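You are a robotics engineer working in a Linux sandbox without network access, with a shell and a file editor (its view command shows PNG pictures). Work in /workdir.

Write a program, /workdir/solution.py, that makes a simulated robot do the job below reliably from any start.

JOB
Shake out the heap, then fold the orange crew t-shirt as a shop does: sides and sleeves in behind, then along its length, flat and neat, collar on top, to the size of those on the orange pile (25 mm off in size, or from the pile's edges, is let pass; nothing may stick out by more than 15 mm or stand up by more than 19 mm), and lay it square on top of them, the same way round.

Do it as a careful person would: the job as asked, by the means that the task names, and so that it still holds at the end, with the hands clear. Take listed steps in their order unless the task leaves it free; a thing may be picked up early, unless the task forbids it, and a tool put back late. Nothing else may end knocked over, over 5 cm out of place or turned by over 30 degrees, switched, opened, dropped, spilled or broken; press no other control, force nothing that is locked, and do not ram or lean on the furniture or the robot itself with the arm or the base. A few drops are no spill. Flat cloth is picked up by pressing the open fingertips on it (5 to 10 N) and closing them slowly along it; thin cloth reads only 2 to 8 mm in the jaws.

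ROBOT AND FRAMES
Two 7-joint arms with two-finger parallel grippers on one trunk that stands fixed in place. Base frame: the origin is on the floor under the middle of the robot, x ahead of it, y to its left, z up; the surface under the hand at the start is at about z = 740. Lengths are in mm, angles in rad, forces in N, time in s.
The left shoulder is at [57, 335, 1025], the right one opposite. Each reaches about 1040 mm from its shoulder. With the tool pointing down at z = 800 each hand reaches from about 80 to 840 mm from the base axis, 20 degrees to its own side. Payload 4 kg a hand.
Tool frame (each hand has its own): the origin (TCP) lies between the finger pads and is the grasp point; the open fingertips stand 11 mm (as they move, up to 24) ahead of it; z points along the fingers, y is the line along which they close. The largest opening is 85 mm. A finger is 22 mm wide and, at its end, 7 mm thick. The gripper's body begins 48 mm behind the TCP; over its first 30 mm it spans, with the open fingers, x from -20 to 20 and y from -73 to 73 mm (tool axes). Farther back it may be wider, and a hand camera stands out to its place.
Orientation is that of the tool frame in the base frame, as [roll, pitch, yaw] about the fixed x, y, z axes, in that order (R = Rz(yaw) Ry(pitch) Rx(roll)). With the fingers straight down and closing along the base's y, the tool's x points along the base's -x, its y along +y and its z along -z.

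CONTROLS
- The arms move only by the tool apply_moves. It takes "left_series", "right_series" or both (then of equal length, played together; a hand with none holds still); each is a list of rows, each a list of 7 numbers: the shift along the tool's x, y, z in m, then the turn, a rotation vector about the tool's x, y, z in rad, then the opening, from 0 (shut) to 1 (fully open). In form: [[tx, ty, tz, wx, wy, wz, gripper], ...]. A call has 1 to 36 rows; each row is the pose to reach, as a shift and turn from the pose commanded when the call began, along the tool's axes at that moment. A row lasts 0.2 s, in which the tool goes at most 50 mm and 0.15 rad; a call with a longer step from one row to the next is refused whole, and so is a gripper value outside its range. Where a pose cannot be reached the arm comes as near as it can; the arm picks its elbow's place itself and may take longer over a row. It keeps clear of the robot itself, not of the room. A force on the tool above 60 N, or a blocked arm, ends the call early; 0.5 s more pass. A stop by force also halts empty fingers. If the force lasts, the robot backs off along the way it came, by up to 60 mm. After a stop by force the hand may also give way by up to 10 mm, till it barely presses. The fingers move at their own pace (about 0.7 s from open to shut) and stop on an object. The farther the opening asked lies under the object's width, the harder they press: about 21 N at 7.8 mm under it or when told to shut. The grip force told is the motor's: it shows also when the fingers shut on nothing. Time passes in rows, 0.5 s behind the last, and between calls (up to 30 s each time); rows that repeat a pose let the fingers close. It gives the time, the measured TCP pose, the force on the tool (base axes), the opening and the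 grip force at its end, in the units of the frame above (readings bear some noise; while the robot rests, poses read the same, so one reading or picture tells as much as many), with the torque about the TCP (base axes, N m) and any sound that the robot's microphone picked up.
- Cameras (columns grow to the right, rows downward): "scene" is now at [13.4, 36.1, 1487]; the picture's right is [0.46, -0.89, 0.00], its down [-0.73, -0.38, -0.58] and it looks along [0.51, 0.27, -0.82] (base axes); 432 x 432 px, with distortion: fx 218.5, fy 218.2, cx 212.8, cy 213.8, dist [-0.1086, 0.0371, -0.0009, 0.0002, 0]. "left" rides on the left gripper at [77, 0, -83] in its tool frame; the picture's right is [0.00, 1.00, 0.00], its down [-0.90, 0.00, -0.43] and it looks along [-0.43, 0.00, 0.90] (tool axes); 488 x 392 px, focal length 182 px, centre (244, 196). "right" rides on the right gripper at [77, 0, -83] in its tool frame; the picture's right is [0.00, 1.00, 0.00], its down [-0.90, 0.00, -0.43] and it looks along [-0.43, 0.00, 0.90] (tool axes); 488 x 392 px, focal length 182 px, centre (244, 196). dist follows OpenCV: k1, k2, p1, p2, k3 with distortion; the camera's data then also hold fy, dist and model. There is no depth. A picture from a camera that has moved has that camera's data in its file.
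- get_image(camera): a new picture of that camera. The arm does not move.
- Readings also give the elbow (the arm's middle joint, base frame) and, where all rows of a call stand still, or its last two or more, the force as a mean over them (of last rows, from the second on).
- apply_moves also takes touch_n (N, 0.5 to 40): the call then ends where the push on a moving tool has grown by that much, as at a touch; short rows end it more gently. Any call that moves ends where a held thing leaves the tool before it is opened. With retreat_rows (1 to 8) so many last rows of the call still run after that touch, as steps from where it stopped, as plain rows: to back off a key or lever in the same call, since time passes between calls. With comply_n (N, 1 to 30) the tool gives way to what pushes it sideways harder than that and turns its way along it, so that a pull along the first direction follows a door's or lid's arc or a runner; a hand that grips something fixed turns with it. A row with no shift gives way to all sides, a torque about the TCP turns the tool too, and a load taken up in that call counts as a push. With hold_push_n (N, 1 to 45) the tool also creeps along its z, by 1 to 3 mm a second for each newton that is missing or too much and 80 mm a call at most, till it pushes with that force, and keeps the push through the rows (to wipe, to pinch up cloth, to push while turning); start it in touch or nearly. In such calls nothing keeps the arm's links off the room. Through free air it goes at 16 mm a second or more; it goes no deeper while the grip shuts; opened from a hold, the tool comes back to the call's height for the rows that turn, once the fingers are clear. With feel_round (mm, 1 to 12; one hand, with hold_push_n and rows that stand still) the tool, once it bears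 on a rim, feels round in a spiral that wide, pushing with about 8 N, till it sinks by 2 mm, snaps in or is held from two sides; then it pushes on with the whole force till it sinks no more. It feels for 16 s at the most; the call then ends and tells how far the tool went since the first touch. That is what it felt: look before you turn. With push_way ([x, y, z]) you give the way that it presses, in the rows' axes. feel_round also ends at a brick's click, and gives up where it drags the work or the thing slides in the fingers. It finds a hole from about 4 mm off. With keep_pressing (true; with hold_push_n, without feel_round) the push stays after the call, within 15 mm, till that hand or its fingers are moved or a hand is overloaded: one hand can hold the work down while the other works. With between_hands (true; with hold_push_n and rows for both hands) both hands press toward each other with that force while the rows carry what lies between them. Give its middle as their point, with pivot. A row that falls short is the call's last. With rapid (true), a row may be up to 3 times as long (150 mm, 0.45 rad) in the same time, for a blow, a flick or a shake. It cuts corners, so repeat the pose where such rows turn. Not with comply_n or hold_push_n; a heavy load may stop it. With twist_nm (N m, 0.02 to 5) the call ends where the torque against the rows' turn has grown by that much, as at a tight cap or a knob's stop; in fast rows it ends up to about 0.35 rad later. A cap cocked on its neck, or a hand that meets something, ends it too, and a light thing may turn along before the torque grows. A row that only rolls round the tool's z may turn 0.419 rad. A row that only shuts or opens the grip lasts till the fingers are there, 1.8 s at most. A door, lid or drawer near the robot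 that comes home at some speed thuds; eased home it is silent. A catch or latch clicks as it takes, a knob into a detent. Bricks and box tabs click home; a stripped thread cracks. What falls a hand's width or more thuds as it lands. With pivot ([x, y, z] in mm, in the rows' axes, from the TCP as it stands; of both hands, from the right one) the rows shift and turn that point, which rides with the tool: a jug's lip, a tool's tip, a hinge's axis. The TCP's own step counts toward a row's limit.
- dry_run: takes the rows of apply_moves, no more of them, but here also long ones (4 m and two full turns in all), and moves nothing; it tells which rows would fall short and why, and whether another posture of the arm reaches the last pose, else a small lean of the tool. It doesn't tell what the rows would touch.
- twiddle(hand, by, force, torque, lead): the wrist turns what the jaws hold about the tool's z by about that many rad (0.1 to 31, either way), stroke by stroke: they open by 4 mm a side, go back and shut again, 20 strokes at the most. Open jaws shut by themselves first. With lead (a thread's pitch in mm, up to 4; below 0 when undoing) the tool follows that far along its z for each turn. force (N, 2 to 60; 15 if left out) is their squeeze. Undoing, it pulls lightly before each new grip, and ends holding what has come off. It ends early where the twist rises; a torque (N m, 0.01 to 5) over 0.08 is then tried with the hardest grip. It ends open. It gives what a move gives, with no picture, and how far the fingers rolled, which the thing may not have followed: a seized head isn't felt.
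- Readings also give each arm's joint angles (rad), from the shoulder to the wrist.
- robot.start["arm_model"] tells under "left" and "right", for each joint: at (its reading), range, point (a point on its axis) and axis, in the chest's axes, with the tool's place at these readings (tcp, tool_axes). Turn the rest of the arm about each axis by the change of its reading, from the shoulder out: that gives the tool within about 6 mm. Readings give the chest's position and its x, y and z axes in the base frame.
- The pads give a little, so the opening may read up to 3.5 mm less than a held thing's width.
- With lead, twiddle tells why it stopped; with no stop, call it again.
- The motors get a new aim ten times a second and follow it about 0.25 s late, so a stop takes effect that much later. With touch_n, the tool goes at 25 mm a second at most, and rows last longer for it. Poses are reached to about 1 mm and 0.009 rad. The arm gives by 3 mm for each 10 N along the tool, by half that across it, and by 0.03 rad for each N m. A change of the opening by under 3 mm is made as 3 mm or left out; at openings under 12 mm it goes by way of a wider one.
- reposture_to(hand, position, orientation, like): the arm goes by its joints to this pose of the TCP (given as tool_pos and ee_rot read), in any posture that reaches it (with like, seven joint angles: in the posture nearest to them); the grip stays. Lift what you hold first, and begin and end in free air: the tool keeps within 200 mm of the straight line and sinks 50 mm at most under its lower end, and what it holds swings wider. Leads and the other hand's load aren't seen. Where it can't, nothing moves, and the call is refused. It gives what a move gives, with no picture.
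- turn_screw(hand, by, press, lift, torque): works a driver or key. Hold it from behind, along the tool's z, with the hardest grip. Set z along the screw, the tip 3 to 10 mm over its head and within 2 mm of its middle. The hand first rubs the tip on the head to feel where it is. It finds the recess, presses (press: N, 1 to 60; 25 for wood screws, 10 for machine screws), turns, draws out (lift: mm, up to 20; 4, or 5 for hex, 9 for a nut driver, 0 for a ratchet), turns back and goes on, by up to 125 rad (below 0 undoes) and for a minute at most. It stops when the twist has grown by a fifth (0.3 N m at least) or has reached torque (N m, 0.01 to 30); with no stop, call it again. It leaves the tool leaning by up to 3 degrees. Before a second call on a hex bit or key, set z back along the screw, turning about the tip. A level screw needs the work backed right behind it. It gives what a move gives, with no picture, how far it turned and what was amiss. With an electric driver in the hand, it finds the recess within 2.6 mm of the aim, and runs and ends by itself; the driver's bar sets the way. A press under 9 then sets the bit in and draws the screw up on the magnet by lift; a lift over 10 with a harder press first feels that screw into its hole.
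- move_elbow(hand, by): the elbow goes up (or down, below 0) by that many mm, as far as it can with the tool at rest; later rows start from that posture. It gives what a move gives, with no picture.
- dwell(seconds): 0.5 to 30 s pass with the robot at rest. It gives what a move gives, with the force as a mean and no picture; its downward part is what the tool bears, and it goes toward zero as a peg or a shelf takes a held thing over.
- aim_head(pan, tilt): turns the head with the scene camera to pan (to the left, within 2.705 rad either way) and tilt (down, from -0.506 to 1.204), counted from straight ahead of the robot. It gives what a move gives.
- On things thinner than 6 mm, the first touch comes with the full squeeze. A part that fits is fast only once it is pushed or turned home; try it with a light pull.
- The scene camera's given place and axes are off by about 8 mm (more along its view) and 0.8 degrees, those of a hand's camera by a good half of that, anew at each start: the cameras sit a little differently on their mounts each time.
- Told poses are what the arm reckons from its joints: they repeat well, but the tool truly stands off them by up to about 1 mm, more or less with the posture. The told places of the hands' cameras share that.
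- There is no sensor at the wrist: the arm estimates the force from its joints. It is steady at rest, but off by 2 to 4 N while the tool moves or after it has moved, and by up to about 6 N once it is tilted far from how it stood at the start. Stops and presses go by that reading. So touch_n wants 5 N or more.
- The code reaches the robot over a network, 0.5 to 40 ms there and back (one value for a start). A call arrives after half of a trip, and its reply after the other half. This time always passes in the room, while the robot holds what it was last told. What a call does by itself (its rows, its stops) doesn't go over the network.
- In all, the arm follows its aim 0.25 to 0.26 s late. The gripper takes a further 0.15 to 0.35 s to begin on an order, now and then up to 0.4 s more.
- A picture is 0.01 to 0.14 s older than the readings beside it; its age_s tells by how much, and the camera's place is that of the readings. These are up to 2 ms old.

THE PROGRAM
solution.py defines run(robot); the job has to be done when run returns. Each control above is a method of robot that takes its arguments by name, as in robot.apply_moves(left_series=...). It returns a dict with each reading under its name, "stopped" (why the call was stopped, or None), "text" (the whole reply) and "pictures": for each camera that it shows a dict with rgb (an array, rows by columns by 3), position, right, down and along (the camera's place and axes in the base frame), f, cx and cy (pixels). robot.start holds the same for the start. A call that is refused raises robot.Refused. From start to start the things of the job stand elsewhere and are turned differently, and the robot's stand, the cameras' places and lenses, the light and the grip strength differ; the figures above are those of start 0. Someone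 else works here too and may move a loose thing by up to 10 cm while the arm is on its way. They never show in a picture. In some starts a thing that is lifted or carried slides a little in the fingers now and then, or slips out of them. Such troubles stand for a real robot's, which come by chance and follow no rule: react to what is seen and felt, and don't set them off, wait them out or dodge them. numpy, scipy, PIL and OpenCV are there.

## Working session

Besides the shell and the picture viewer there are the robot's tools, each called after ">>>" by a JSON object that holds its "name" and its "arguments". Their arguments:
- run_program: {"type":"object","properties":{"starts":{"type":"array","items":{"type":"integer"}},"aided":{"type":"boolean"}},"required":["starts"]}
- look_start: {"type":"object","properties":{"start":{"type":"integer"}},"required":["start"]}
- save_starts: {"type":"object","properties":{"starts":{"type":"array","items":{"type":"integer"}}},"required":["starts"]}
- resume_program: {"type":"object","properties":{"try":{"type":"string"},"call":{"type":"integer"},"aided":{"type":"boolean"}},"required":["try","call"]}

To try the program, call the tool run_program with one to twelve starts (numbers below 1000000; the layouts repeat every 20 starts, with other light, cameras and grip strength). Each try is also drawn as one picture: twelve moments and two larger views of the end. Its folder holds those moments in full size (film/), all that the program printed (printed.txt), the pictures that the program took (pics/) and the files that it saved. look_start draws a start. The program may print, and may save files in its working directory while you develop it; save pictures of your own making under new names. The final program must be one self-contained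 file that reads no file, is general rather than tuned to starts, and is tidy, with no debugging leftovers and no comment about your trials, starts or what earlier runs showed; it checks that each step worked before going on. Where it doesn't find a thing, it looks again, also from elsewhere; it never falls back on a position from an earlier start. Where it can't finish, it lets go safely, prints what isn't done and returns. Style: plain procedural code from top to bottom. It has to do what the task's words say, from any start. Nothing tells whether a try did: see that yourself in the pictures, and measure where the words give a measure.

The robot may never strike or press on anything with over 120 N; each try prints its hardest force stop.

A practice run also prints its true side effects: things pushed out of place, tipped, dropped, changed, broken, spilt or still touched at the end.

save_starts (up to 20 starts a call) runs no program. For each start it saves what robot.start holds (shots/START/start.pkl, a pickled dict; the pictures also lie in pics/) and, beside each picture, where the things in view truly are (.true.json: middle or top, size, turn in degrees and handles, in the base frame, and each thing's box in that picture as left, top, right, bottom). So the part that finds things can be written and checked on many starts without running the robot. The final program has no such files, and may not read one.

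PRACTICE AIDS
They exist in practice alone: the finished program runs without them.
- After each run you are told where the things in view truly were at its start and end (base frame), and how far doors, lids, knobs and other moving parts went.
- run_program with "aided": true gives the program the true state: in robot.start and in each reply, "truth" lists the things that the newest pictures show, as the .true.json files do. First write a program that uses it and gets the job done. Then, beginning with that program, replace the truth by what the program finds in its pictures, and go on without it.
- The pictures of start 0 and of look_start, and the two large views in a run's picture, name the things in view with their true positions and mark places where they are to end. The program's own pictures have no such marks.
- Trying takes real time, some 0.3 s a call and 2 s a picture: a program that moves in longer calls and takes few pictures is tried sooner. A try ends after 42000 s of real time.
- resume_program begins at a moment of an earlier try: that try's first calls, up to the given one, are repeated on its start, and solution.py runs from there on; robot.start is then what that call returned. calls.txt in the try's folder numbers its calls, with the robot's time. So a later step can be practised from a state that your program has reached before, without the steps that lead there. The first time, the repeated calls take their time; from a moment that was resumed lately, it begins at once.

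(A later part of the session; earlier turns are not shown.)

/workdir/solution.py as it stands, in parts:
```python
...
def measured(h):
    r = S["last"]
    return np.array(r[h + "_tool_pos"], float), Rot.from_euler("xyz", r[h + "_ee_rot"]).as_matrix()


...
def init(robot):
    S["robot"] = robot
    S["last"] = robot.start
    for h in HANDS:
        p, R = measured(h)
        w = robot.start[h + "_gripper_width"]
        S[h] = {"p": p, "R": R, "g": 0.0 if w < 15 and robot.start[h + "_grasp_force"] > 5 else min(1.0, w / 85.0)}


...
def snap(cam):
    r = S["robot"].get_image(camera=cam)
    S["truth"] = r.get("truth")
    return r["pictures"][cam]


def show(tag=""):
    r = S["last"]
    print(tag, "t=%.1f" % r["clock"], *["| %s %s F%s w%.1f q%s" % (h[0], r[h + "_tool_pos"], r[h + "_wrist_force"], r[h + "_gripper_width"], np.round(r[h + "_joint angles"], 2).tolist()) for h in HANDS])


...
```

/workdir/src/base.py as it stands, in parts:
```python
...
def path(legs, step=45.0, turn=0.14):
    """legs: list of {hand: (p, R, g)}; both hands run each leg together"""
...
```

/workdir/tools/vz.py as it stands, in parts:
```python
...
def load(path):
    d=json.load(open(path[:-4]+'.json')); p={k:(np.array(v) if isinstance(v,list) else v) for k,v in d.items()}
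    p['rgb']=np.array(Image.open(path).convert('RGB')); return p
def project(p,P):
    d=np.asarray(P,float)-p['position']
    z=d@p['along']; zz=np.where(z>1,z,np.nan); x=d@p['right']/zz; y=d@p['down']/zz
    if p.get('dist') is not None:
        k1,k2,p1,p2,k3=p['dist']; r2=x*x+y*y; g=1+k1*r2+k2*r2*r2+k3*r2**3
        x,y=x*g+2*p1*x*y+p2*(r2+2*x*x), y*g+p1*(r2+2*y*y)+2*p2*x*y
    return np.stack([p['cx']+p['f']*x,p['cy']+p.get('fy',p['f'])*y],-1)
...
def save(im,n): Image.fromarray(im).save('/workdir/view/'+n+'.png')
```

View /workdir/view/o.png

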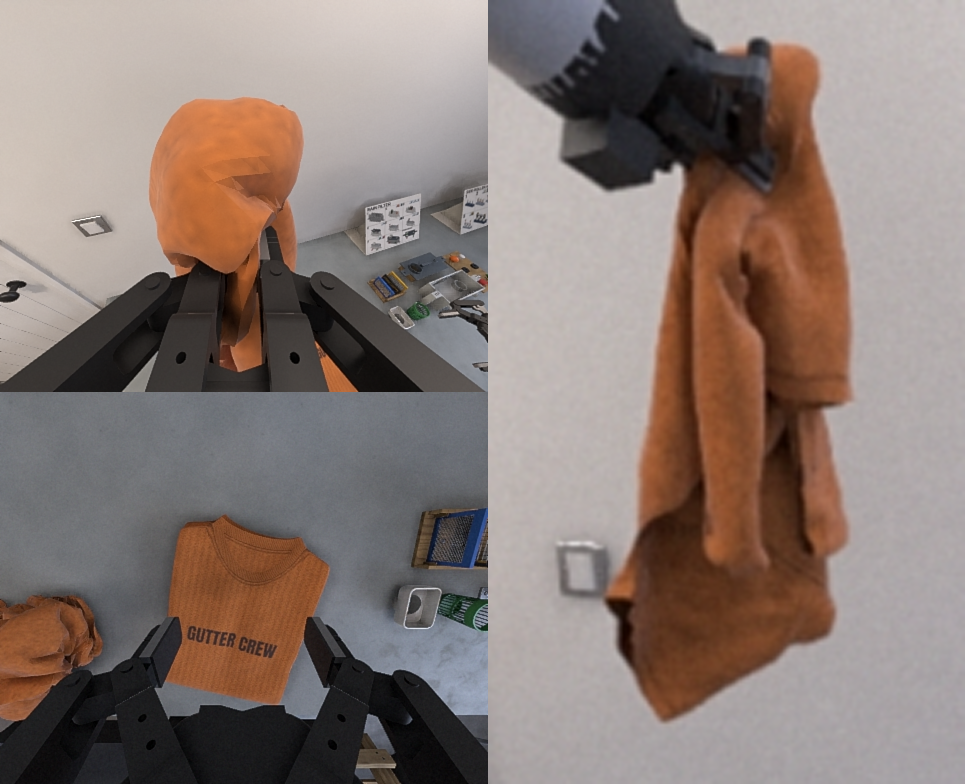

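```bash
cd /workdir/sim; cat > kern.py <<'E'
HS=16384
KS=262144
CELL=0.04
def _cell(i:i,j:i,k:i)->i:
    return ((i*73856093)^(j*19349663)^(k*83492791))&(HS-1)
def _ci(a:f)->i:
    return int(a/CELL+100.0)
def _c01(a:f)->f:
    return min(max(a,0.0),1.0)
def _ptri(p:v,a:v,b:v,c:v)->v:
    ab=b-a; ac=c-a; ap=p-a
    d1=dot(ab,ap); d2=dot(ac,ap)
    if d1<=0 and d2<=0: return vec(1,0,0)
    bp=p-b; d3=dot(ab,bp); d4=dot(ac,bp)
    if d3>=0 and d4<=d3: return vec(0,1,0)
    vc=d1*d4-d3*d2
    if vc<=0 and d1>=0 and d3<=0:
        t=d1/(d1-d3); return vec(1-t,t,0)
    cp=p-c; d5=dot(ab,cp); d6=dot(ac,cp)
    if d6>=0 and d5<=d6: return vec(0,0,1)
    vb=d5*d2-d1*d6
    if vb<=0 and d2>=0 and d6<=0:
        t=d2/(d2-d6); return vec(1-t,0,t)
    va=d3*d6-d5*d4
    if va<=0 and d4-d3>=0 and d5-d6>=0:
        t=(d4-d3)/(d4-d3+d5-d6); return vec(0,1-t,t)
    t=1/(va+vb+vc)
    return vec(va*t,vb*t,vc*t)
def grid(x:P,v:P,pr:I,k:i,n:i,pad:f,T:f,lo:P,hi:P,st:I,it:I):
    for c in range(HS+1): st[c]=0
    for e in range(n):
        l=vec(9,9,9); h=vec(-9,-9,-9)
        for j in range(k):
            p=x[pr[e*k+j]]; q=p+v[pr[e*k+j]]*T
            l=min(l,min(p,q)); h=max(h,max(p,q))
        lo[e]=l-vec(pad,pad,pad); hi[e]=h+vec(pad,pad,pad)
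    for ps in range(2):
        for e in range(n):
            l=lo[e]; h=hi[e]
            for a in range(_ci(l.x),_ci(h.x)+1):
                for b in range(_ci(l.y),_ci(h.y)+1):
                    for d in range(_ci(l.z),_ci(h.z)+1):
                        c=_cell(a,b,d)
                        if ps==0: st[c]+=1
                        else:
                            st[c]-=1; it[st[c]]=e
        if ps==0:
            for c in range(HS): st[c+1]+=st[c]
def _add(m:i,key:i,i0:i,i1:i,i2:i,i3:i,b:v,inner:i,x:P,v:P,w:F,th:f,T:f,ci:I,cw:P,cn:P,hk:F,hn:P,tick:i)->i:
    d=x[i0]*b.x+x[i1]*b.y+x[i2]*b.z+x[i3]*b.w
    l=sqrt(dot(d,d))+1e-12; n=d/l
    rv=v[i0]*b.x+v[i1]*b.y+v[i2]*b.z+v[i3]*b.w
    if l>th+0.0006+max(0.0,-dot(rv,n))*T or m>=59990: return m
    s=(key*2654435761//7)&(KS-1)
    if inner==1 and hk[2*s]==key and hk[2*s+1]>=tick-1 and dot(hn[s],n)<-0.5: n=-n
    hk[2*s]=key; hk[2*s+1]=tick; hn[s]=n
    if w[i0]+w[i1]+w[i2]+w[i3]==0: return m
    ci[4*m]=i0; ci[4*m+1]=i1; ci[4*m+2]=i2; ci[4*m+3]=i3; cw[m]=b; cn[m]=n
    return m+1
def vf(x:P,v:P,w:F,n:i,nc:i,tr:I,th:f,T:f,lo:P,hi:P,st:I,it:I,ci:I,cw:P,cn:P,hk:F,hn:P,tick:i)->i:
    m=0
    for i in range(n):
        p=x[i]; q=p+v[i]*T; l=min(p,q); h=max(p,q); c=_cell(_ci(p.x),_ci(p.y),_ci(p.z))
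        for k in range(st[c],st[c+1]):
            t=it[k]; g=max(lo[t]-h,l-hi[t])
            if max(g.x,max(g.y,g.z))>0: continue
            a=tr[3*t]; b=tr[3*t+1]; d=tr[3*t+2]
            if a==i or b==i or d==i or (a>=nc and i>=nc): continue
            u=_ptri(p,x[a],x[b],x[d])
            m=_add(m,i*8192+t+1,i,a,b,d,vec(1,-u.x,-u.y,-u.z),min(u.x,min(u.y,u.z))>0,x,v,w,th,T,ci,cw,cn,hk,hn,tick)
    return m
def ee(m:i,x:P,v:P,w:F,nc:i,ed:I,th:f,T:f,lo:P,hi:P,st:I,it:I,ci:I,cw:P,cn:P,hk:F,hn:P,tick:i)->i:
    for c in range(HS):
        for k in range(st[c],st[c+1]):
            e=it[k]; le=lo[e]; he=hi[e]; a=ed[2*e]; b=ed[2*e+1]; d1=x[b]-x[a]; aa=dot(d1,d1)
            for j in range(k+1,st[c+1]):
                o=it[j]; l=max(le,lo[o]); g=l-min(he,hi[o])
                if max(g.x,max(g.y,g.z))>0: continue
                p=ed[2*o]; q=ed[2*o+1]
                if p==a or p==b or q==a or q==b or (a>=nc and p>=nc): continue
                if _cell(_ci(l.x),_ci(l.y),_ci(l.z))!=c: continue
                d2=x[q]-x[p]; r=x[a]-x[p]; e2=dot(d2,d2); bb=dot(d1,d2); den=aa*e2-bb*bb
                if den<1e-3*aa*e2: continue
                ff=dot(d2,r); cc=dot(d1,r); s=(bb*ff-cc*e2)/den; t=(aa*ff-bb*cc)/den
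                if s<=0 or s>=1 or t<=0 or t>=1: continue
                m=_add(m,(e+8192)*16384+o,a,b,p,q,vec(1-s,s,t-1,-t),1,x,v,w,th,T,ci,cw,cn,hk,hn,tick)
    return m
def forces(x:P,v:P,fo:P,nc:i,bi:I,bw:P,nb:i,bd:f,tr:I,nt:i,air:f):
    for i in range(nc): fo[i]=vec(0,0,0)
    for k in range(nb):
        a=bi[4*k]; b=bi[4*k+1]; c=bi[4*k+2]; d=bi[4*k+3]; u=bw[k]
        r=(x[a]+v[a]*bd)*u.x+(x[b]+v[b]*bd)*u.y+(x[c]+v[c]*bd)*u.z+(x[d]+v[d]*bd)*u.w
        fo[a]-=r*u.x; fo[b]-=r*u.y; fo[c]-=r*u.z; fo[d]-=r*u.w
    for k in range(nt):
        a=tr[3*k]; b=tr[3*k+1]; c=tr[3*k+2]; n=cross(x[b]-x[a],x[c]-x[a]); l=sqrt(dot(n,n))+1e-12; n=n/l
        s=dot(v[a]+v[b]+v[c],n)/3; r=n*(s*(abs(s)+0.3)*air*l/6)
        fo[a]-=r; fo[b]-=r; fo[c]-=r
def sub(x:P,v:P,xp:P,w:F,fo:P,n:i,nc:i,ed:I,el:F,ne:i,m:i,ci:I,cw:P,cn:P,par:F,cap:P,ncap:i,box:F,grp:I,out:P):
    dt=par[0]; th=par[1]; ztab=par[6]; dm=1-par[5]*dt
    for i in range(n):
        xp[i]=x[i]
        if w[i]>0: v[i]=v[i]*dm+(fo[i]*w[i]+vec(0,0,-9.81))*dt
        x[i]+=v[i]*dt
    for k in range(ne):
        a=ed[2*k]; b=ed[2*k+1]; s=w[a]+w[b]
        if s>0:
            d=x[b]-x[a]; l=sqrt(dot(d,d))+1e-12; c=l-el[k]
            if c<0: c*=par[7]
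            d=d*(c/(l*s)); x[a]+=d*w[a]; x[b]-=d*w[b]
    for k in range(m):
        a=ci[4*k]; b=ci[4*k+1]; e=ci[4*k+2]; g=ci[4*k+3]; u=cw[k]; nn=cn[k]
        d=x[a]*u.x+x[b]*u.y+x[e]*u.z+x[g]*u.w; c=th-dot(d,nn)
        if c>0:
            s=w[a]*u.x*u.x+w[b]*u.y*u.y+w[e]*u.z*u.z+w[g]*u.w*u.w
            if s>500:
                r=d-(xp[a]*u.x+xp[b]*u.y+xp[e]*u.z+xp[g]*u.w); rn=dot(r,nn); c=min(c,max(0.0,-rn)+par[8])
                r=r-nn*rn; l=sqrt(dot(r,r))+1e-15; mu=par[2]
                if a>=nc or g>=nc: mu=par[4]
                d=(nn*c-r*min(1.0,mu*c/l))/s
                x[a]+=d*(u.x*w[a]); x[b]+=d*(u.y*w[b]); x[e]+=d*(u.z*w[e]); x[g]+=d*(u.w*w[g])
                if a>=nc: out[grp[a]]+=d
                if g>=nc: out[grp[g]]-=d
    for i in range(nc):
        if w[i]>0:
            p=x[i]
            for k in range(ncap):
                a0=cap[2*k]; ax=cap[2*k+1]; t=_c01(dot(p-a0,ax)/dot(ax,ax)); d=p-a0-ax*t; l=sqrt(dot(d,d))
                if l<a0.w:
                    d=vec(d.x,d.y,d.z); p+=d*(min(a0.w-l,0.0005)/l); out[7]+=vec(1,0,0)
            for k in range(3):
                o=8*k; qx=(p.x-box[o])*box[o+2]+(p.y-box[o+1])*box[o+3]; qy=(p.y-box[o+1])*box[o+2]-(p.x-box[o])*box[o+3]
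                cx=box[o+4]+th-abs(qx); cy=box[o+5]+th-abs(qy); c=box[o+6]+th*0.5-p.z
                if min(c,min(cx,cy))>0 and p.z>box[o+7]:
                    nn=vec(0,0,1)
                    if cx<c and cx<cy:
                        c=cx; nn=vec(box[o+2],box[o+3],0)*(1.0 if qx>0 else -1.0)
                    elif cy<c:
                        c=cy; nn=vec(-box[o+3],box[o+2],0)*(1.0 if qy>0 else -1.0)
                    r=p-xp[i]; r=r-nn*dot(r,nn); l=sqrt(dot(r,r))+1e-15
                    p+=nn*c-r*min(1.0,par[3]*c/l)
            x[i]=p; v[i]=(p-xp[i])/dt
def raster(s:P,at:P,tr:I,nt:i,W:i,H:i,zb:F,ob:P,ib:I,id0:i):
    for t in range(nt):
        a=s[tr[3*t]]; b=s[tr[3*t+1]]; c=s[tr[3*t+2]]
        if min(a.z,min(b.z,c.z))<=0: continue
        ar=(b.x-a.x)*(c.y-a.y)-(b.y-a.y)*(c.x-a.x)
        if abs(ar)<1e-9: continue
        l=min(a,min(b,c)); h=max(a,max(b,c))
        for y in range(int(max(l.y,0.0)),int(min(h.y+1,H))):
            for xx in range(int(max(l.x,0.0)),int(min(h.x+1,W))):
                u=((b.x-xx)*(c.y-y)-(b.y-y)*(c.x-xx))/ar; q=((c.x-xx)*(a.y-y)-(c.y-y)*(a.x-xx))/ar; r=1-u-q
                if min(u,min(q,r))<0: continue
                u=u/a.z; q=q/b.z; r=r/c.z; z=1/(u+q+r)
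                if z<zb[y*W+xx]:
                    zb[y*W+xx]=z; ob[y*W+xx]=(at[3*t]*u+at[3*t+1]*q+at[3*t+2]*r)*z; ib[y*W+xx]=id0+t
E
cat > kin.py <<'E'
import numpy as np, pickle
from scipy.spatial.transform import Rotation as Rot
M=pickle.load(open('/workdir/shots/0/start.pkl','rb'))['arm_model']; CH=np.array([0,0,1024.8])
A={h:{k:np.array(M[h][k],float) for k in M[h]} for h in M}
def rv(a,t):
    K=np.array([[0,-a[2],a[1]],[a[2],0,-a[0]],[-a[1],a[0],0]]); return np.eye(3)+np.sin(t)*K+(1-np.cos(t))*K@K
for h in A:
    A[h]['axis']/=np.linalg.norm(A[h]['axis'],axis=1)[:,None]; A[h]['R']=Rot.from_matrix(A[h]['tool_axes'].T).as_matrix()
def fk(h,q):
    m=A[h]; R=np.eye(3); t=CH.copy(); P=[]; X=[]
    for i in range(7):
        P.append(R@m['point'][i]+t); X.append(R@m['axis'][i]); r=rv(m['axis'][i],q[i]-m['at'][i]); t=t+R@(m['point'][i]-r@m['point'][i]); R=R@r
    return R@m['tcp']+t,R@m['R'],np.array(P),np.array(X)
def ik(h,q,p,R,it=12):
    q=q.copy(); lo,hi=A[h]['range'].T
    for k in range(it):
        tp,tR,P,X=fk(h,q); e=np.r_[(p-tp)/300,Rot.from_matrix(R@tR.T).as_rotvec()]
        if np.abs(e).max()<3e-4 and k: break
        J=np.vstack([np.cross(X,tp-P).T/300,X.T]); w=np.ones(7)
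        u=(q-(lo+hi)/2)/((hi-lo)/2); g=-0.02*u**7*(k==0); g[3]=0
        for _ in range(3):
            Jw=J*w; Ji=Jw.T@np.linalg.inv(Jw@Jw.T+1e-3*np.eye(6)); dq=w*(Ji@e+g-Ji@(Jw@g))
            bad=((q+dq>hi)|(q+dq<lo))&(w>0)&((q>hi-1e-6)|(q<lo+1e-6))
            if not bad.any(): break
            w[bad]=0
        q=np.clip(q+dq*min(1,0.3/(np.abs(dq).max()+1e-9)),lo,hi)
    return q
def caps(h,q):
    p,R,P,X=fk(h,q); z=R[:,2]; c=p+R@[65,0,-110.]
    return [(P[1],P[3],50.),(P[3],P[5],45.),(P[5],p-150*z,45.),(p-150*z,p-90*z,40.),(c-30*R[:,1],c+30*R[:,1],24.),(p-60*z-45*R[:,1],p-60*z+45*R[:,1],20.),(p-50*z,p+10*z,14.)]
def segd(a,b,c,d):
    t=np.linspace(0,1,15)[:,None]; P=a+t*(b-a); u=d-c; s=np.clip((P-c)@u/(u@u),0,1)[:,None]
    return np.linalg.norm(P-c-s*u,axis=1).min()
def clearance(ql,qr):
    L,R=caps('left',ql),caps('right',qr); o={}
    o['arms']=min(segd(a,b,c,d)-r-s for a,b,r in L for c,d,s in R)
    o['mast']=min(segd(a,b,np.array([-40,0,850.]),np.array([-20,0,1500.]))-r-60 for a,b,r in L+R)
    o['table']=min([min(a[2],b[2])-r-740 for K in (L,R) for a,b,r in K[1:6]])
    o['wall']=min([1045-max(a[0],b[0])-r for a,b,r in L+R])
    o['self']=min(segd(K[0][0],K[0][1],a,b)-r-50 for K in (L,R) for a,b,r in K[2:])
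    return o
E
cat > cloth.py <<'E'
import numpy as np, cv2, os
from scipy.spatial import Delaunay
import jit
K=jit.build(os.path.dirname(os.path.abspath(__file__))+'/kern.py')
GEO=dict(hem=(250,0),pit=(250,470),cuff=(335,440),tip=(410,585),sh=(235,675),neck=(90,715),fd=85,bd=20)
PAR=dict(h=24.,B=3e-5,rho=0.2,th=0.0024,mu_c=0.5,mu_t=0.5,mu_g=1.5,damp=0.6,air=0.25,bd=0.02,comp=0.3)
def seg(a,b,h):
    a,b=np.array(a,float),np.array(b,float); n=max(1,int(round(np.linalg.norm(b-a)/h))); return [a+(b-a)*k/n for k in range(n)]
def mesh(g,h):
    m=lambda p:(-p[0],p[1]); pts=[]; tris=[]; side=[]; idx={}
    for s,dep in ((0,g['fd']),(1,g['bd'])):
        B=[]; nx,ny=g['neck']; na=int(round((np.pi*(nx+dep)/2+20)/h/2))*2
        arc=[np.array([nx*np.cos(t),ny-dep*np.sin(t)]) for t in np.linspace(0,np.pi,na+1)[:-1]]
        R=[g[k] for k in('hem','pit','cuff','tip','sh','neck')]; Lf=[m(p) for p in R[::-1]]
        for i in range(5): B+=[(p,i!=2 or k==0) for k,p in enumerate(seg(R[i],R[i+1],h))]
        B+=[(p,k==0) for k,p in enumerate(arc)]
        for i in range(5): B+=[(p,i!=2 or k==0) for k,p in enumerate(seg(Lf[i],Lf[i+1],h))]
        B+=[(p,k==0) for k,p in enumerate(seg(Lf[-1],R[0],h))]
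        poly=np.array([p for p,_ in B],np.float32); P=list(B)
        for j,y in enumerate(np.arange(h*.866,900,h*.866)):
            for x in np.arange(-30,30)*h+(j%2)*h/2+s*h/2*0:
                if cv2.pointPolygonTest(poly,(float(x),float(y)),True)>.55*h: P.append((np.array([x,y]),False))
        ids=[]
        for p,sh in P:
            k=(round(p[0],2),round(p[1],2),-1 if sh else s)
            if k not in idx: idx[k]=len(pts); pts.append([p[0],p[1],0 if sh else 1-2*s])
            ids.append(idx[k])
        Q=np.array([p for p,_ in P])
        for t in Delaunay(Q).simplices:
            c=Q[t].mean(0)
            if cv2.pointPolygonTest(poly,(float(c[0]),float(c[1])),True)>1: tris.append([ids[k] for k in (t if s==0 else t[::-1])]); side.append(s)
    tris=np.array(tris); side=np.array(side); pts=np.array(pts)
    _,keep=np.unique(np.sort(tris,1),axis=0,return_index=True)
    return pts,tris[np.sort(keep)].astype(np.int32),side[np.sort(keep)]
BOX=np.array([[x,y,z] for x in(0,1) for y in(0,1) for z in(0,1)],float)
BT=np.array([[0,1,3],[0,3,2],[4,6,7],[4,7,5],[0,4,5],[0,5,1],[2,3,7],[2,7,6],[0,2,6],[0,6,4],[1,5,7],[1,7,3]])
def tipz(w): return 11+57*(np.sqrt(1-(0.652-(85-w)/114)**2)-0.758)*13/13.5
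def fingers(w):
    t=tipz(w); o=[]
    for s in(-1,1):
        o.append(BOX*[22,s*7,38]+[-11,s*w/2,t-38]); b=BOX*[24,s*16,40]+[-12,s*(w/2+3),t-78]; o.append(b)
    return np.vstack(o)
def v4(a): a=np.asarray(a,float); return np.ascontiguousarray(np.concatenate([a,np.zeros(a.shape[:-1]+(4-a.shape[-1],))],-1))
def edges(tr): return np.unique(np.sort(np.vstack([tr[:,[0,1]],tr[:,[1,2]],tr[:,[0,2]]]),1),axis=0)
class Cloth:
    def __init__(s,geo=GEO,par=PAR):
        s.geo,s.P=geo,par; s.uv,s.tr,s.side=mesh(geo,par['h']); s.nc=nc=len(s.uv); s.n=n=nc+64; U=s.uv[:,:2]/1000
        gt=np.vstack([BT+nc+8*k for k in range(8)]); s.alltr=np.vstack([s.tr,gt]).astype(np.int32)
        e=edges(s.tr); s.ne=len(e); s.el=np.linalg.norm(U[e[:,0]]-U[e[:,1]],axis=1); s.ed=np.vstack([e,edges(gt)]).astype(np.int32)
        a,b=U[s.tr[:,1]]-U[s.tr[:,0]],U[s.tr[:,2]]-U[s.tr[:,0]]; ar=np.abs(a[:,0]*b[:,1]-a[:,1]*b[:,0])/2
        s.w0=np.r_[np.full(nc,nc/(ar.sum()*par['rho'])),np.zeros(64)]; s.w=s.w0.copy(); adj={}
        for k,t in enumerate(s.tr):
            for i in range(3): adj.setdefault(tuple(sorted((t[i],t[(i+1)%3]))),[]).append((k,t[(i+2)%3]))
        bi=[];bw=[]; cot=lambda a,b:a@b/abs(a[0]*b[1]-a[1]*b[0])
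        for (i,j),l in adj.items():
            for p in range(len(l)):
              for q in range(p):
                if s.side[l[p][0]]!=s.side[l[q][0]]: continue
                c,d=l[p][1],l[q][1]; e0=U[j]-U[i]; c1,c2,c3,c4=cot(e0,U[c]-U[i]),cot(e0,U[d]-U[i]),cot(-e0,U[c]-U[j]),cot(-e0,U[d]-U[j])
                k=np.array([c3+c4,c1+c2,-c1-c3,-c2-c4])*np.sqrt(par['B']/(ar[l[p][0]]+ar[l[q][0]])); mx=np.abs(k).max(); lim=np.sqrt(par['B']/(.866*(par['h']/1000)**2))*2
                bi.append([i,j,c,d]); bw.append(k*min(1,lim/mx))
        s.bi=np.array(bi,np.int32); s.bw=np.array(bw); s.x=np.zeros((n,4)); s.v=np.zeros((n,4)); s.xp=s.x.copy(); s.fo=s.x.copy(); s.x[nc:,:3]=3+np.random.rand(64,3)*.01
        s.grp=np.r_[np.zeros(nc),np.repeat(np.arange(4),16)].astype(np.int32); s.out=np.zeros((8,4))
        s.par=np.array([5e-4,par['th'],par['mu_c'],par['mu_t'],par['mu_g'],par['damp'],.74,par['comp'],1e-4]); s.cap=np.zeros((2,4)); s.ncap=0
        s.box=np.array([[.6425,-.21,1,0,.3975,1.,.74,.70],[9,9,1,0,.186,.143,.779,.7],[0.03,0,1,0,.125,.48,.85,.80]]).ravel()
        s.lo=np.zeros((len(s.ed),4)); s.hi=s.lo.copy(); s.st=np.zeros(16385,np.int32); s.it=np.zeros(600000,np.int32)
        s.ci=np.zeros((60000,4),np.int32); s.cw=np.zeros((60000,4)); s.cn=s.cw.copy(); s.hk=np.zeros(2*262144); s.hn=np.zeros((262144,4)); s.tick=5; s.m=0
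        near=lambda p,sd=0:int(np.argmin(np.linalg.norm(s.uv-[p[0],p[1],sd],axis=1))); g=geo
        s.keys=[near((-g['hem'][0],0)),near(g['hem']),near((-g['tip'][0],g['tip'][1])),near(g['tip']),near((0,g['neck'][1]-g['bd']),-1)]
    def flat(s,c,yaw,up=1,z=745):
        u=s.uv[:,:2]-[0,s.geo['neck'][1]/2]; f=np.array([np.cos(yaw),np.sin(yaw)]); r=np.array([f[1],-f[0]])*up
        s.x[:s.nc,:2]=(c+u[:,:1]*r+u[:,1:]*f)/1000; s.x[:s.nc,2]=(z+up*s.uv[:,2]*1.5)/1000; s.v[:]=0
    def step(s,k=1):
        T=0.004; th=s.par[1]
        for _ in range(k):
            s.tick+=1
            K.grid(s.x,s.v,s.alltr,3,len(s.alltr),th+.001,T,s.lo,s.hi,s.st,s.it)
            m=K.vf(s.x,s.v,s.w,s.n,s.nc,s.alltr,th,T,s.lo,s.hi,s.st,s.it,s.ci,s.cw,s.cn,s.hk,s.hn,s.tick)
            K.grid(s.x,s.v,s.ed,2,len(s.ed),th/2+.0004,T,s.lo,s.hi,s.st,s.it)
            s.m=m=K.ee(m,s.x,s.v,s.w,s.nc,s.ed,th,T,s.lo,s.hi,s.st,s.it,s.ci,s.cw,s.cn,s.hk,s.hn,s.tick)
            K.forces(s.x,s.v,s.fo,s.nc,s.bi,s.bw,len(s.bi),s.P['bd']*.1,s.tr,len(s.tr),s.P['air'])
            for j in range(5): K.sub(s.x,s.v,s.xp,s.w,s.fo,s.n,s.nc,s.ed,s.el,s.ne,m,s.ci,s.cw,s.cn,s.par,s.cap,s.ncap,s.box,s.grp,s.out)
E
python3 - <<'E'
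import cloth,time,numpy as np
c=cloth.Cloth(); print(c.nc,len(c.tr),c.ne); c.flat(np.array([600,300]),0.)
t=time.time(); c.step(200); print(time.time()-t,c.m,c.x[:c.nc,2].max(),np.abs(c.v).max())
i=c.keys[1]; c.w[i]=0; c.v[i]=[0,0,.5,0]
t=time.time(); c.step(900); c.v[i]=0; c.step(400); print(time.time()-t,c.m,c.x[c.keys].round(3),np.abs(c.v).max())
E
```

```text
1571 3056 4629
0.7409985065460205 13096 0.7445315094696718 8.924660144238317e-05
4.749452590942383 2706 [[0.143 0.144 1.457 0.   ]
 [0.243 0.05  1.863 0.   ]
 [0.302 0.012 0.979 0.   ]
 [0.234 0.164 1.212 0.   ]
 [0.215 0.018 1.124 0.   ]] 0.36965336169786367
```

```bash
cd /workdir/sim; cat > mock.py <<'E'
import numpy as np, cv2, pickle, sys, os, time, json, copy
sys.path[:0]=['/workdir/sim','/workdir/tools']
from scipy.spatial.transform import Rotation as Rot
from PIL import Image
import cloth, kin, vz
from cloth import K, v4, BOX, BT, fingers, tipz
H=('left','right'); DT=0.025
class Refused(Exception): pass
def tube(a,b,r,n=8):
    d=(b-a)/np.linalg.norm(b-a); u=np.cross(d,[.3,.5,.81]); u/=np.linalg.norm(u); w=np.cross(d,u); t=np.arange(n)*2*np.pi/n
    ring=np.cos(t)[:,None]*u+np.sin(t)[:,None]*w; m=7
    P=np.vstack([a-d*r+ring*r*.4]+[a+(b-a)*k/(m-3)+ring*r for k in range(m-2)]+[b+d*r+ring*r*.4])
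    return P,np.array([[[j*n+i,j*n+(i+1)%n,j*n+n+i],[j*n+(i+1)%n,j*n+n+(i+1)%n,j*n+n+i]] for j in range(m-1) for i in range(n)]).reshape(-1,3)
def texture(g):
    T=np.ones((2,800,1000),np.float32); t=np.zeros((800,1000),np.uint8); cv2.putText(t,'GUTTER CREW',(408,int(800-g['neck'][1]+g.get('pr',215))),0,.85,255,4); T[0]-=t/255*.65
    for s,d in enumerate((g['fd'],g['bd'])):
        t=np.zeros((800,1000),np.uint8); cv2.ellipse(t,(500,int(800-g['neck'][1])),(int(g['neck'][0])+10,int(d)+10),0,0,180,255,22); T[s]-=t/255*.15; T[s,778:781]*=.7
    return T
class Robot:
    Refused=Refused
    def __init__(s,seed,out,aided=False,par=None,state=None):
        s.rng=r=np.random.default_rng(seed); s.out=out; os.makedirs(out+'/pics',exist_ok=True); s.aided=aided; s.n=0; s.t=0.; s.active=0.; s.frames=[]; s.minc={}; s.maxF=0
        st=pickle.load(open(f'/workdir/shots/{seed%20}/start.pkl','rb')); s.c=c=cloth.Cloth(par={**cloth.PAR,**(par or {})}); s.tex=texture(c.geo); s.slip=(par or {}).get('slip',0)
        s.head=list(st['head pan, tilt']); s.sc={k:v for k,v in st['pictures']['scene'].items() if k!='rgb'}; s.a={}
        for h in H:
            q=np.array(st[h+'_joint angles']); p,R,_,_=kin.fk(h,q); pc=st['pictures'][h]; p0=np.array(st[h+'_tool_pos']); R0=Rot.from_euler('xyz',st[h+'_ee_rot']).as_matrix()
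            s.a[h]=dict(q=q,p=p,R=R,cp=p.copy(),cR=R.copy(),f=[(p.copy(),R.copy())]*2,w=85.,g=85.,pin=None,F=np.zeros(3),sq=0.,stall=False,
                        mount=(R0.T@(pc['position']-p0),R0.T@np.stack([pc['right'],pc['down'],pc['along']],1)))
        s.err={k:(r.normal(0,e/1.7,3),Rot.from_rotvec(r.normal(0,np.radians(e/10)/1.7,3)).as_matrix()) for k,e in(('scene',8),('left',4.5),('right',4.5))}
        s.gain=r.uniform(.7,1.1)*r.uniform(.93,1.07,3)
        piles=[(588,-189,-91),(668,-250,-77),(656,-302,-75),(614,-313,-90),(578,-208,-86),(616,-203,-93),(514,-189,-105),(574,-299,-86),(650,-230,-82),(619,-314,-88),(545,-185,-103),(640,-280,-90),(746,-200,-100),(677,-324,-83),(570,-188,-100),(530,-201,-91),(555,-248,-102),(576,-252,-78),(549,-217,-83),(630,-250,-88)]
        x,y,a=piles[seed%20]; a=np.radians(a+90); s.pile=(np.array([x,y]),a); c.box[8:12]=[x/1000,y/1000,np.cos(a),np.sin(a)]
        s.quiet=0; s.sync(True)
        if isinstance(state,np.ndarray): c.x[:c.nc]=state; s.quiet=99
        elif state is not None: state(c,r)
        else: s.heap(seed)
        s.start=s.reply(None,['scene','left','right']); s.start['arm_model']=st['arm_model']
    def heap(s,seed):
        c=s.c; f=f'/workdir/sim/heaps/{c.nc}_{seed%40}.npy'; r=np.random.default_rng(seed%40)
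        if not os.path.exists(f):
            c.flat(np.array([600,330]),r.uniform(0,6.3),z=1450); i=r.integers(c.nc); c.x[:c.nc,:2]+=[.46,.25]-c.x[i,:2]; c.w[i]=0; c.par[5]=4; c.step(600); c.par[5]=c.P['damp']
            for k in range(140): c.v[i]=[.15*np.cos(k/9),.15*np.sin(k/9),-.19,0]; c.step(10)
            c.w[i]=c.w0[i]; c.step(600); c.x[:c.nc,:2]+=[.46,.25]-c.x[:c.nc,:2].mean(0); c.step(100); os.makedirs('/workdir/sim/heaps',exist_ok=True); np.save(f,c.x[:c.nc])
        c.x[:c.nc]=np.load(f); c.v[:]=0; s.quiet=99
    def sync(s,jump=False):
        c=s.c; cap=[]
        for k,h in enumerate(H):
            a=s.a[h]; sl=slice(c.nc+32*k,c.nc+32*k+32); X=(fingers(a['w'])@a['R'].T+a['p'])/1000
            if jump: c.x[sl,:3]=X; c.v[sl]=0
            else: c.v[sl,:3]=(X-c.x[sl,:3])/DT
            if a['pin'] is not None and not jump: i,L=a['pin']; c.v[i,:3]=((L@a['R'].T+a['p'])/1000-c.x[i,:3])/DT
            for p,q,r in kin.caps(h,a['q'])[:5]: cap+=[[*(p/1000),r/1000],[*((q-p)/1000),0]]
        c.cap=np.array(cap); c.ncap=len(cap)//2
    def support(s,P):
        c=s.c; z=740.; d=P[:2]-s.pile[0]; a=s.pile[1]
        if abs(d@[np.cos(a),np.sin(a)])<186 and abs(d@[-np.sin(a),np.cos(a)])<143: z=779.
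        if P[0]<245 or P[1]>790: return 0.
        if P[2]>z+45: return z
        X=c.x[c.tr][:,:,:3]*1000-P; cr=X[:,:,0]*np.roll(X[:,:,1],1,1)-X[:,:,1]*np.roll(X[:,:,0],1,1); zz=X[:,:,2].mean(1)
        n=int((((cr>0).all(1)|(cr<0).all(1))&(zz<6)&(zz>z-P[2]-5)).sum()); th=c.par[1]*1000
        return z+(th*(.5+n*.8) if n else 0)
    def tick(s,aims):
        c=s.c; s.t+=DT
        for k,h in enumerate(H):
            a=s.a[h]; p,R=aims[h]
            for j in range(2):
                fp,fR=a['f'][j]; p=fp+(p-fp)*.19; R=fR@Rot.from_rotvec(Rot.from_matrix(fR.T@R).as_rotvec()*.19).as_matrix(); a['f']=[(p,R) if i==j else a['f'][i] for i in range(2)]
            if a['g']>a['w']+.5:
                a['w']=min(a['g'],a['w']+121*DT); a['stall']=False
                if a['pin'] is not None: c.w[a['pin'][0]]=c.w0[0]; a['pin']=None
            elif a['g']<a['w']-.1 and not a['stall']:
                if a['sq']<2.5 or a['w']>40: a['w']=max(a['g'],a['w']-(121 if a['w']>25 else 60)*DT)
                if a['w']<=40 and(a['sq']>=2.5 or a['w']<3): a['stall']=True; s.pin(h)
            if a['pin'] is not None and s.slip and s.rng.random()<s.slip*DT: c.w[a['pin'][0]]=c.w0[0]; a['pin']=None; a['w']=14.; a['g0']=a['g']; a['g']=14.; a['ts']=s.t; print('  [mock] slip',h)
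            if 'ts' in a and s.t>a['ts']+1: a.pop('ts'); a['g']=min(a['g'],a['g0']); a['stall']=False
            a['F']=np.zeros(3)
            if p[2]<850:
                t=tipz(a['w']); tips=np.array([[x,sy*(a['w']/2+y),t] for sy in(-1,1) for x,y in((-11,0),(11,0),(-11,7),(11,7))])@R.T+p
                pen=max(s.support(T)-T[2] for T in(tips[np.argmin(tips[:4,2])],tips[4+np.argmin(tips[4:,2])]))
                if pen>0: p=p+[0,0,pen]; a['F'][2]=pen*3.3; s.maxF=max(s.maxF,pen*3.3)
            if np.abs(p-a['p']).max()>.02 or np.abs(R-a['R']).max()>1e-4:
                q=kin.ik(h,a['q'],p,R,4); d=q-a['q']; a['q']=a['q']+d*min(1,2.5*DT/(np.abs(d).max()+1e-9)); a['p'],a['R'],_,_=kin.fk(h,a['q'])
        X=c.x[:c.nc,:3]*1000; near=min(np.linalg.norm(X-s.a[h]['p'],axis=1).min() for h in H)<90
        if near or s.quiet<12:
            s.sync(); c.out[:]=0; c.step(10); s.active+=DT; s.quiet=s.quiet+1 if np.quantile(np.abs(c.v[:c.nc]).max(1),.98)<.008 and not near else 0
            for k,h in enumerate(H): y=s.a[h]['R'][:,1]; s.a[h]['sq']=min(-c.out[2*k,:3]@y,c.out[2*k+1,:3]@y)/50/2.5e-7
        else: s.sync(True)
        if round(s.t/DT)%8==0:
            for k,v in kin.clearance(s.a['left']['q'],s.a['right']['q']).items():
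                if v<s.minc.get(k,(1e9,))[0]: s.minc[k]=(round(v),round(s.t,1))
        if round(s.t/DT)%20==0: s.frames.append((s.t,(c.x[:c.nc,:3]*1000).astype(np.float32),{h:(s.a[h]['q'].copy(),s.a[h]['w']) for h in H}))
    def pin(s,h):
        c=s.c; a=s.a[h]; L=(c.x[:c.nc,:3]*1000-a['p'])@a['R']; t=tipz(a['w']); e=c.ed[:c.ne]; ids=[]
        for u in np.linspace(0,1,7):
            Q=L[e[:,0]]*(1-u)+L[e[:,1]]*u; ok=(np.abs(Q[:,0])<11)&(np.abs(Q[:,1])<a['w']/2+3)&(Q[:,2]<t-1)&(Q[:,2]>t-38); ids+=list(e[ok,int(u>.5)])
        i=np.array([k for k in np.unique(ids) if c.w[k]>0],int)
        if len(i): a['pin']=(i,L[i]); c.w[i]=0
        print('  [mock] pin',h,'w %.1f'%a['w'],c.uv[i].round().astype(int).tolist()[:14] if len(i)<15 else (len(i),c.uv[i].min(0).round(),c.uv[i].max(0).round()))
    def aims(s): return {h:(s.a[h]['cp'],s.a[h]['cR']) for h in H}
    def wait(s,T):
        for _ in range(int(round(T/DT))): s.tick(s.aims())
    def apply_moves(s,left_series=None,right_series=None,rapid=False,touch_n=None,hold_push_n=None,push_way=None,keep_pressing=False):
        ser={h:np.array(x,float) for h,x in zip(H,(left_series,right_series)) if x is not None}; n=len(next(iter(ser.values()))); k=3 if rapid else 1; stop=None; rows={}
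        for h,x in ser.items():
            R=Rot.from_rotvec(np.vstack([np.zeros(3),x[:,3:6]])); d=np.diff(np.vstack([np.zeros(3),x[:,:3]]),axis=0); dr=(R[:-1].inv()*R[1:]).as_rotvec(); an=np.linalg.norm(dr,axis=1)
            roll=(np.abs(dr[:,:2]).max(1)<1e-3)&(an<.419)&(np.linalg.norm(d,axis=1)<1e-4)
            if len(x)!=n or not 1<=n<=36 or np.linalg.norm(d,axis=1).max()>.05*k+1e-6 or ((an>.15*k+1e-6)&~roll).any() or x[:,6].min()<0 or x[:,6].max()>1 or(rapid and hold_push_n): raise Refused(f'bad rows {h} {len(x)} {np.linalg.norm(d,axis=1).max()} {an.max()}')
            a=s.a[h]; rows[h]=[(a['cp']+a['cR']@r[:3]*1000,a['cR']@Rot.from_rotvec(r[3:6]).as_matrix(),r[6]*85) for r in x]
        off={h:np.zeros(3) for h in ser}; F0={h:s.a[h]['F'][2] for h in ser}; way={h:s.a[h]['cR']@np.array(push_way if push_way is not None else[0,0,1.]) for h in ser}
        for i in range(n):
            fr={h:(s.a[h]['cp']-off[h],s.a[h]['cR']) for h in ser}; dist=max(np.linalg.norm(rows[h][i][0]-fr[h][0]) for h in ser); ang=max(np.abs(rows[h][i][1]-fr[h][1]).max() for h in ser)
            grip=any(abs(rows[h][i][2]-s.a[h]['g'])>1 for h in ser)and dist<.1 and ang<1e-3; m=int(max(.2,dist/25 if touch_n else 0)/DT+.5); j=0
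            for h in ser:
                if 'ts' not in s.a[h]: s.a[h]['g']=rows[h][i][2]
            while j<m or(grip and j<72 and(j<14 or any(abs(s.a[h]['w']-s.a[h]['g'])>.6 and not s.a[h]['stall'] for h in ser))):
                j+=1; t=min(1,j/m)
                for h in ser:
                    a=s.a[h]
                    if hold_push_n:
                        e=hold_push_n-a['F'][2]; v=max(16,2*e) if a['F'][2]==0 else 2*e
                        if a['g']<a['w']-.6 and not a['stall']: v=min(v,0)*3
                        off[h]=off[h]+way[h]*v*DT
                    a['cp']=fr[h][0]+(rows[h][i][0]-fr[h][0])*t+off[h]; a['cR']=fr[h][1]@Rot.from_rotvec(Rot.from_matrix(fr[h][1].T@rows[h][i][1]).as_rotvec()*t).as_matrix()
                s.tick(s.aims())
                if any(s.a[h]['F'][2]-F0[h]>(touch_n or 60) for h in ser): stop='touch' if touch_n else 'force'; break
            if stop:
                for h in ser: s.a[h]['cp']=s.a[h]['p']-[0,0,2.]
                break
        s.wait(.5)
        for h in ser:
            a=s.a[h]; e=np.linalg.norm(a['cp']-a['p']); er=Rot.from_matrix(a['cR'].T@a['R']).magnitude()
            if (e>6 and a['F'][2]==0) or er>.05: print('  [mock] SHORT',h,round(e),round(er,2),a['cp'].round(),a['q'].round(2)); a['cp'],a['cR']=a['p'].copy(),a['R'].copy()
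        return s.reply(stop)
    def dwell(s,seconds): s.wait(seconds); return s.reply(None)
    def aim_head(s,pan,tilt): d=max(abs(pan-s.head[0]),abs(tilt-s.head[1])); s.head=[pan,tilt]; s.wait(.6+d*1.5); return s.reply(None)
    def get_image(s,camera): return s.reply(None,[camera])
    def camera(s,cam):
        if cam=='scene':
            p,t=s.head; f=np.array([np.cos(p),np.sin(p),0]); r=np.array([np.sin(p),-np.cos(p),0]); al=f*np.cos(t)-np.array([0,0,np.sin(t)]); dn=np.cross(al,r)
            return {**s.sc,'position':np.array([-56,0,1500.])+al*56-dn*57,'right':r,'down':dn,'along':al}
        a=s.a[cam]; A=a['R']@a['mount'][1]; return dict(position=a['p']+a['R']@a['mount'][0],right=A[:,0],down=A[:,1],along=A[:,2],f=181.7,cx=244.,cy=196.)
    def render(s,p,W,Hh,X=None,arms=None):
        c=s.c; X=c.x[:c.nc,:3]*1000 if X is None else X; arms=arms or{h:(s.a[h]['q'],s.a[h]['w']) for h in H}
        u,v=np.meshgrid(np.arange(W),np.arange(Hh)); x=(u-p['cx'])/p['f']; y=(v-p['cy'])/p.get('fy',p['f'])
        if p.get('dist') is not None: q=cv2.undistortPoints(np.stack([x,y],-1).reshape(-1,1,2),np.eye(3),np.array(p['dist'])).reshape(Hh,W,2); x,y=q[...,0],q[...,1]
        D=p['along']+x[...,None]*p['right']+y[...,None]*p['down']; o=p['position']; t=(740-o[2])/np.minimum(D[...,2],-1e-6); P=o+D*t[...,None]
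        tab=(t>0)&(P[...,0]>245)&(P[...,0]<1040)&(P[...,1]<790); zb=np.where(tab,t+1,1e9).ravel(); img=np.where(tab[...,None],[135,140,142],np.where((P[...,0]>1040)[...,None],[175,172,172],[105,98,95])).astype(np.float32).reshape(-1,3)
        ob=np.zeros((W*Hh,4)); ib=np.full(W*Hh,-1,np.int32); parts=[]
        def draw(V,T,at,id0):
            z=(V-o)@p['along']; uv=vz.project(p,V); bad=(z<12)|(np.linalg.norm(V-o,axis=1)>z*(2.2 if 'dist' in p else 9)); K.raster(v4(np.c_[np.nan_to_num(uv),np.where(bad,-1,z)]),at,np.ascontiguousarray(T,np.int32),len(T),W,Hh,zb,ob,ib,id0)
        N=np.cross(X[c.tr[:,1]]-X[c.tr[:,0]],X[c.tr[:,2]]-X[c.tr[:,0]]); N/=np.linalg.norm(N,axis=1)[:,None]+1e-9; sg=np.sign(((o-X[c.tr[:,0]])*N).sum(1)); lit=(N*sg[:,None])@np.array([-.3,.2,.93])
        draw(X,c.tr,v4(np.concatenate([c.uv[c.tr][:,:,:2],np.repeat((.72+.28*lit)[:,None,None],3,1),np.repeat(((c.side+0.)+(sg<0)*2)[:,None,None],3,1)],2).reshape(-1,4)),0)
        a=s.pile[1]; f=np.array([np.cos(a),np.sin(a)]); r=np.array([f[1],-f[0]]); g=c.geo; L=g['neck'][1]
        for z in (745,755,765,772,779):
            U=np.array([[0,L-186],[-143,L-372],[143,L-372],[143,L-25],[85,L],[0,L-15],[-85,L],[-143,L-25]],float); T=np.array([[0,i,i%7+1] for i in range(1,8)]); sh=0 if z>760 else 16
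            draw(np.c_[s.pile[0]+U[:,:1]*r+(U[:,1:]-L+186+sh)*f,np.full(8,z)],T,v4(np.c_[U[T.ravel()],np.full(21,1 if z==779 else .6)]),0)
        for h in H:
            q,w=arms[h]; tp,R,_,_=kin.fk(h,q); cp=kin.caps(h,q); F=fingers(w)
            for k in range(4): draw(F[8*k:8*k+8]@R.T+tp,BT,np.zeros((36,4)),100000)
            for sy in(-1,1): draw((BOX*[26,sy*22,45]+[-13,sy*(w/4+22),-95])@R.T+tp,BT,np.zeros((36,4)),100000)
            draw((BOX*[52,76,95]+[-26,-38,-150])@R.T+tp,BT,np.zeros((36,4)),100000)
            for k,(a_,b_,r_) in enumerate(cp[:5]):
                if k==3 or(k in(2,4) and np.linalg.norm(cp[4][0]-o)<70): continue
                V,T=tube(a_,b_,r_); draw(V,T,np.zeros((len(T)*3,4)),200000)
        m=(ib>=0)&(ib<100000); q=ob[m]; sd=np.round(q[:,3]).astype(int); tx=np.where(sd<2,s.tex[sd%2,np.clip(800-q[:,1],0,799).astype(int),np.clip(q[:,0]+500,0,999).astype(int)],.75)
        img[m]=(q[:,2]*tx)[:,None]*[195,108,55]; img[(ib>=100000)]=28; img[ib>=200000]=170
        return np.clip(cv2.GaussianBlur(img.reshape(Hh,W,3),(0,0),.6)*s.gain+s.rng.normal(0,2,(Hh,W,3)),0,255).astype(np.uint8)
    def reply(s,stop,cams=()):
        s.n+=1; r={'stopped':stop,'text':'','clock':round(s.t,1),'pictures':{},'head pan, tilt':list(s.head)}
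        for h in H:
            a=s.a[h]; r.update({h+'_tool_pos':a['p'].round(1).tolist(),h+'_ee_rot':Rot.from_matrix(a['R']).as_euler('xyz').round(3).tolist(),h+'_wrist_force':a['F'].round(1).tolist(),h+'_gripper_width':round(a['w'] if a['pin'] is not None or not a['stall'] else 0.,1),h+'_grasp_force':21. if a['stall'] else 0.,h+'_joint angles':a['q'].round(3).tolist(),h+'_elbow':kin.fk(h,a['q'])[2][3].round(1).tolist()})
        for cam in cams:
            p=s.camera(cam); dp,dR=s.err[cam]; A=np.stack([p['right'],p['down'],p['along']],1); B=A@dR; tr={**p,'position':p['position']+A@dp,'right':B[:,0],'down':B[:,1],'along':B[:,2]}
            p['rgb']=s.render(tr,*((432,432) if cam=='scene' else(488,392))); r['pictures'][cam]=p; f=f'{s.out}/pics/{s.n-1:03d}_{cam}'
            Image.fromarray(p['rgb']).save(f+'.png',compress_level=1); json.dump({k:np.asarray(v).tolist() for k,v in p.items() if k!='rgb'},open(f+'.json','w')); np.save(f+'.npy',(s.c.x[:s.c.nc,:3]*1000).astype(np.float32))
        if s.aided:
            X=s.c.x[:s.c.nc,:3]*1000; k=X[s.c.keys].round().tolist(); r['truth']=[dict(name='orange crew t-shirt',centre=X.mean(0).round().tolist(),top_z=round(X[:,2].max()),own_corners=k[:4],neck=k[4]),dict(name='folded crew t-shirt',centre=[*s.pile[0],769],yaw=np.degrees(s.pile[1])-90,size=[286,372,20])]
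        return r
    def film(s,t0=0,t1=1e9,n=24,name='film',cols=6):
        fr=[f for f in s.frames if t0<=f[0]<=t1]; fr=[fr[i] for i in np.linspace(0,len(fr)-1,n).round().astype(int)]; ims=[]
        o=np.array([1750,700,1750.]); al=np.array([480,150,1080])-o; al/=np.linalg.norm(al); r=np.cross(al,[0,0,1]); r/=np.linalg.norm(r)
        for t,X,arms in fr:
            im=s.render(dict(position=o,right=r,down=np.cross(al,r),along=al,f=300,cx=140,cy=140),280,280,X,arms); cv2.putText(im,'%.1f'%t,(2,12),0,.45,(255,255,0)); ims.append(im)
        Image.fromarray(np.vstack([np.hstack(ims[i:i+cols]) for i in range(0,n,cols)])).save(f'{s.out}/{name}.png')
def go(prog,seed,aided=False,tag='m',par=None,state=None,entry='run'):
    import shutil, traceback, contextlib
    out=f'/workdir/local/{tag}_{seed}'; shutil.rmtree(out,ignore_errors=True); r=Robot(seed,out,aided,par,state); os.chdir(out); g={'__name__':'sol'}; t=time.time()
    with open('printed.txt','w',buffering=1) as f, contextlib.redirect_stdout(f):
        try: exec(compile(open(prog).read(),prog,'exec'),g); g[entry](r)
        except Exception: traceback.print_exc(file=f)
        r.wait(.5); print('END t=%.0f active=%.0f real=%.0f maxF=%.0f'%(r.t,r.active,time.time()-t,r.maxF),r.minc)
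    r.film(); pickle.dump(r.frames,open('frames.pkl','wb')); np.save('end.npy',r.c.x[:r.c.nc]); return r
if __name__=='__main__':
    a=sys.argv; kw=dict(x.split('=') for x in a[3:]); par={k:float(kw.pop(k)) for k in list(kw) if k in cloth.PAR or k=='slip'}
    for sd in a[2].split(','): go(os.path.abspath(a[1]) if a[1][0]=='/' else '/workdir/'+a[1],int(sd),par=par,**kw)
E
cd /workdir; python3 - <<'E'
import pickle,numpy as np,json
# head camera model check
for f in ['runs/003_start0/pics/008_scene.json','runs/003_start0/pics/011_scene.json']:
    p=json.load(open(f)); print(p['position'],np.array([-56,0,1500.])+np.array(p['along'])*56-np.array(p['down'])*57)
E
export OMP_NUM_THREADS=1 OPENBLAS_NUM_THREADS=1; python3 sim/mock.py runs/003_start0/solution.py 0 aided=1; tail -n 14 local/m_0/printed.txt | cut -c1-330
```

```text
[13.5, 36.1, 1487.0] [  13.9698   36.3401 1487.0067]
[39.1, 35.0, 1533.6] [  14.61     25.9324 1526.9572]
grip t=9.4 | l [450.0, 259.9, 800.0] F[0.0, 0.0, 0.0] w2.0 q[-0.12, 0.63, -0.42, 1.99, 0.44, 0.61, -0.59] | r [400.0, -300.0, 1099.9] F[0.0, 0.0, 0.0] w85.0 q[0.66, 0.06, 0.63, 1.63, -0.04, 1.46, -0.03]
7.148312091827393
up t=11.7 | l [450.0, 260.0, 1198.0] F[0.0, 0.0, 0.0] w2.0 q[-0.24, 0.27, -0.61, 1.11, 0.16, 1.81, -0.32] | r [400.0, -300.0, 1099.9] F[0.0, 0.0, 0.0] w85.0 q[0.66, 0.06, 0.63, 1.63, -0.04, 1.46, -0.03]
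10.32183313369751
   truth {'centre': [455.0, 253.0, 997.0], 'top_z': 1199, 'own_corners': [[499.0, 123.0, 865.0], [602.0, 127.0, 804.0], [351.0, 81.0, 996.0], [397.0, 433.0, 836.0]], 'neck': [338.0, 352.0, 969.0]}
high t=14.4 | l [549.2, 200.4, 1646.6] F[0.0, 0.0, 0.0] w2.0 q[0.18, 0.28, -0.56, 0.04, 0.44, 1.53, 0.02] | r [400.0, -300.0, 1099.9] F[0.0, 0.0, 0.0] w85.0 q[0.66, 0.06, 0.63, 1.63, -0.04, 1.46, -0.03]
13.953513860702515
   truth {'centre': [579.0, 198.0, 1448.0], 'top_z': 1667, 'own_corners': [[624.0, 85.0, 1314.0], [745.0, 99.0, 1273.0], [470.0, 41.0, 1464.0], [530.0, 381.0, 1290.0]], 'neck': [506.0, 276.0, 1399.0]}
high t=18.8 | l [549.6, 200.2, 1648.4] F[0.0, 0.0, 0.0] w2.0 q[0.21, 0.27, 0.3, 0.04, -0.38, 1.54, 0.04] | r [449.8, -300.0, 1199.6] F[0.0, 0.0, 0.0] w85.0 q[1.54, -0.64, 1.75, 1.78, -0.7, 1.28, 1.78]
20.027167320251465
   truth {'centre': [578.0, 195.0, 1448.0], 'top_z': 1667, 'own_corners': [[621.0, 82.0, 1315.0], [741.0, 89.0, 1275.0], [465.0, 40.0, 1468.0], [529.0, 377.0, 1288.0]], 'neck': [505.0, 273.0, 1398.0]}
   truth {'centre': [578.0, 195.0, 1448.0], 'top_z': 1667, 'own_corners': [[621.0, 82.0, 1315.0], [741.0, 89.0, 1275.0], [465.0, 40.0, 1468.0], [529.0, 377.0, 1288.0]], 'neck': [505.0, 273.0, 1398.0]}
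20.14093017578125
END t=19 active=15 real=21 maxF=0 {'arms': (302, 0.2), 'mast': (170, 0.2), 'table': (100, 7.4), 'wall': (472, 14.4), 'self': (154, 0.2)}
```

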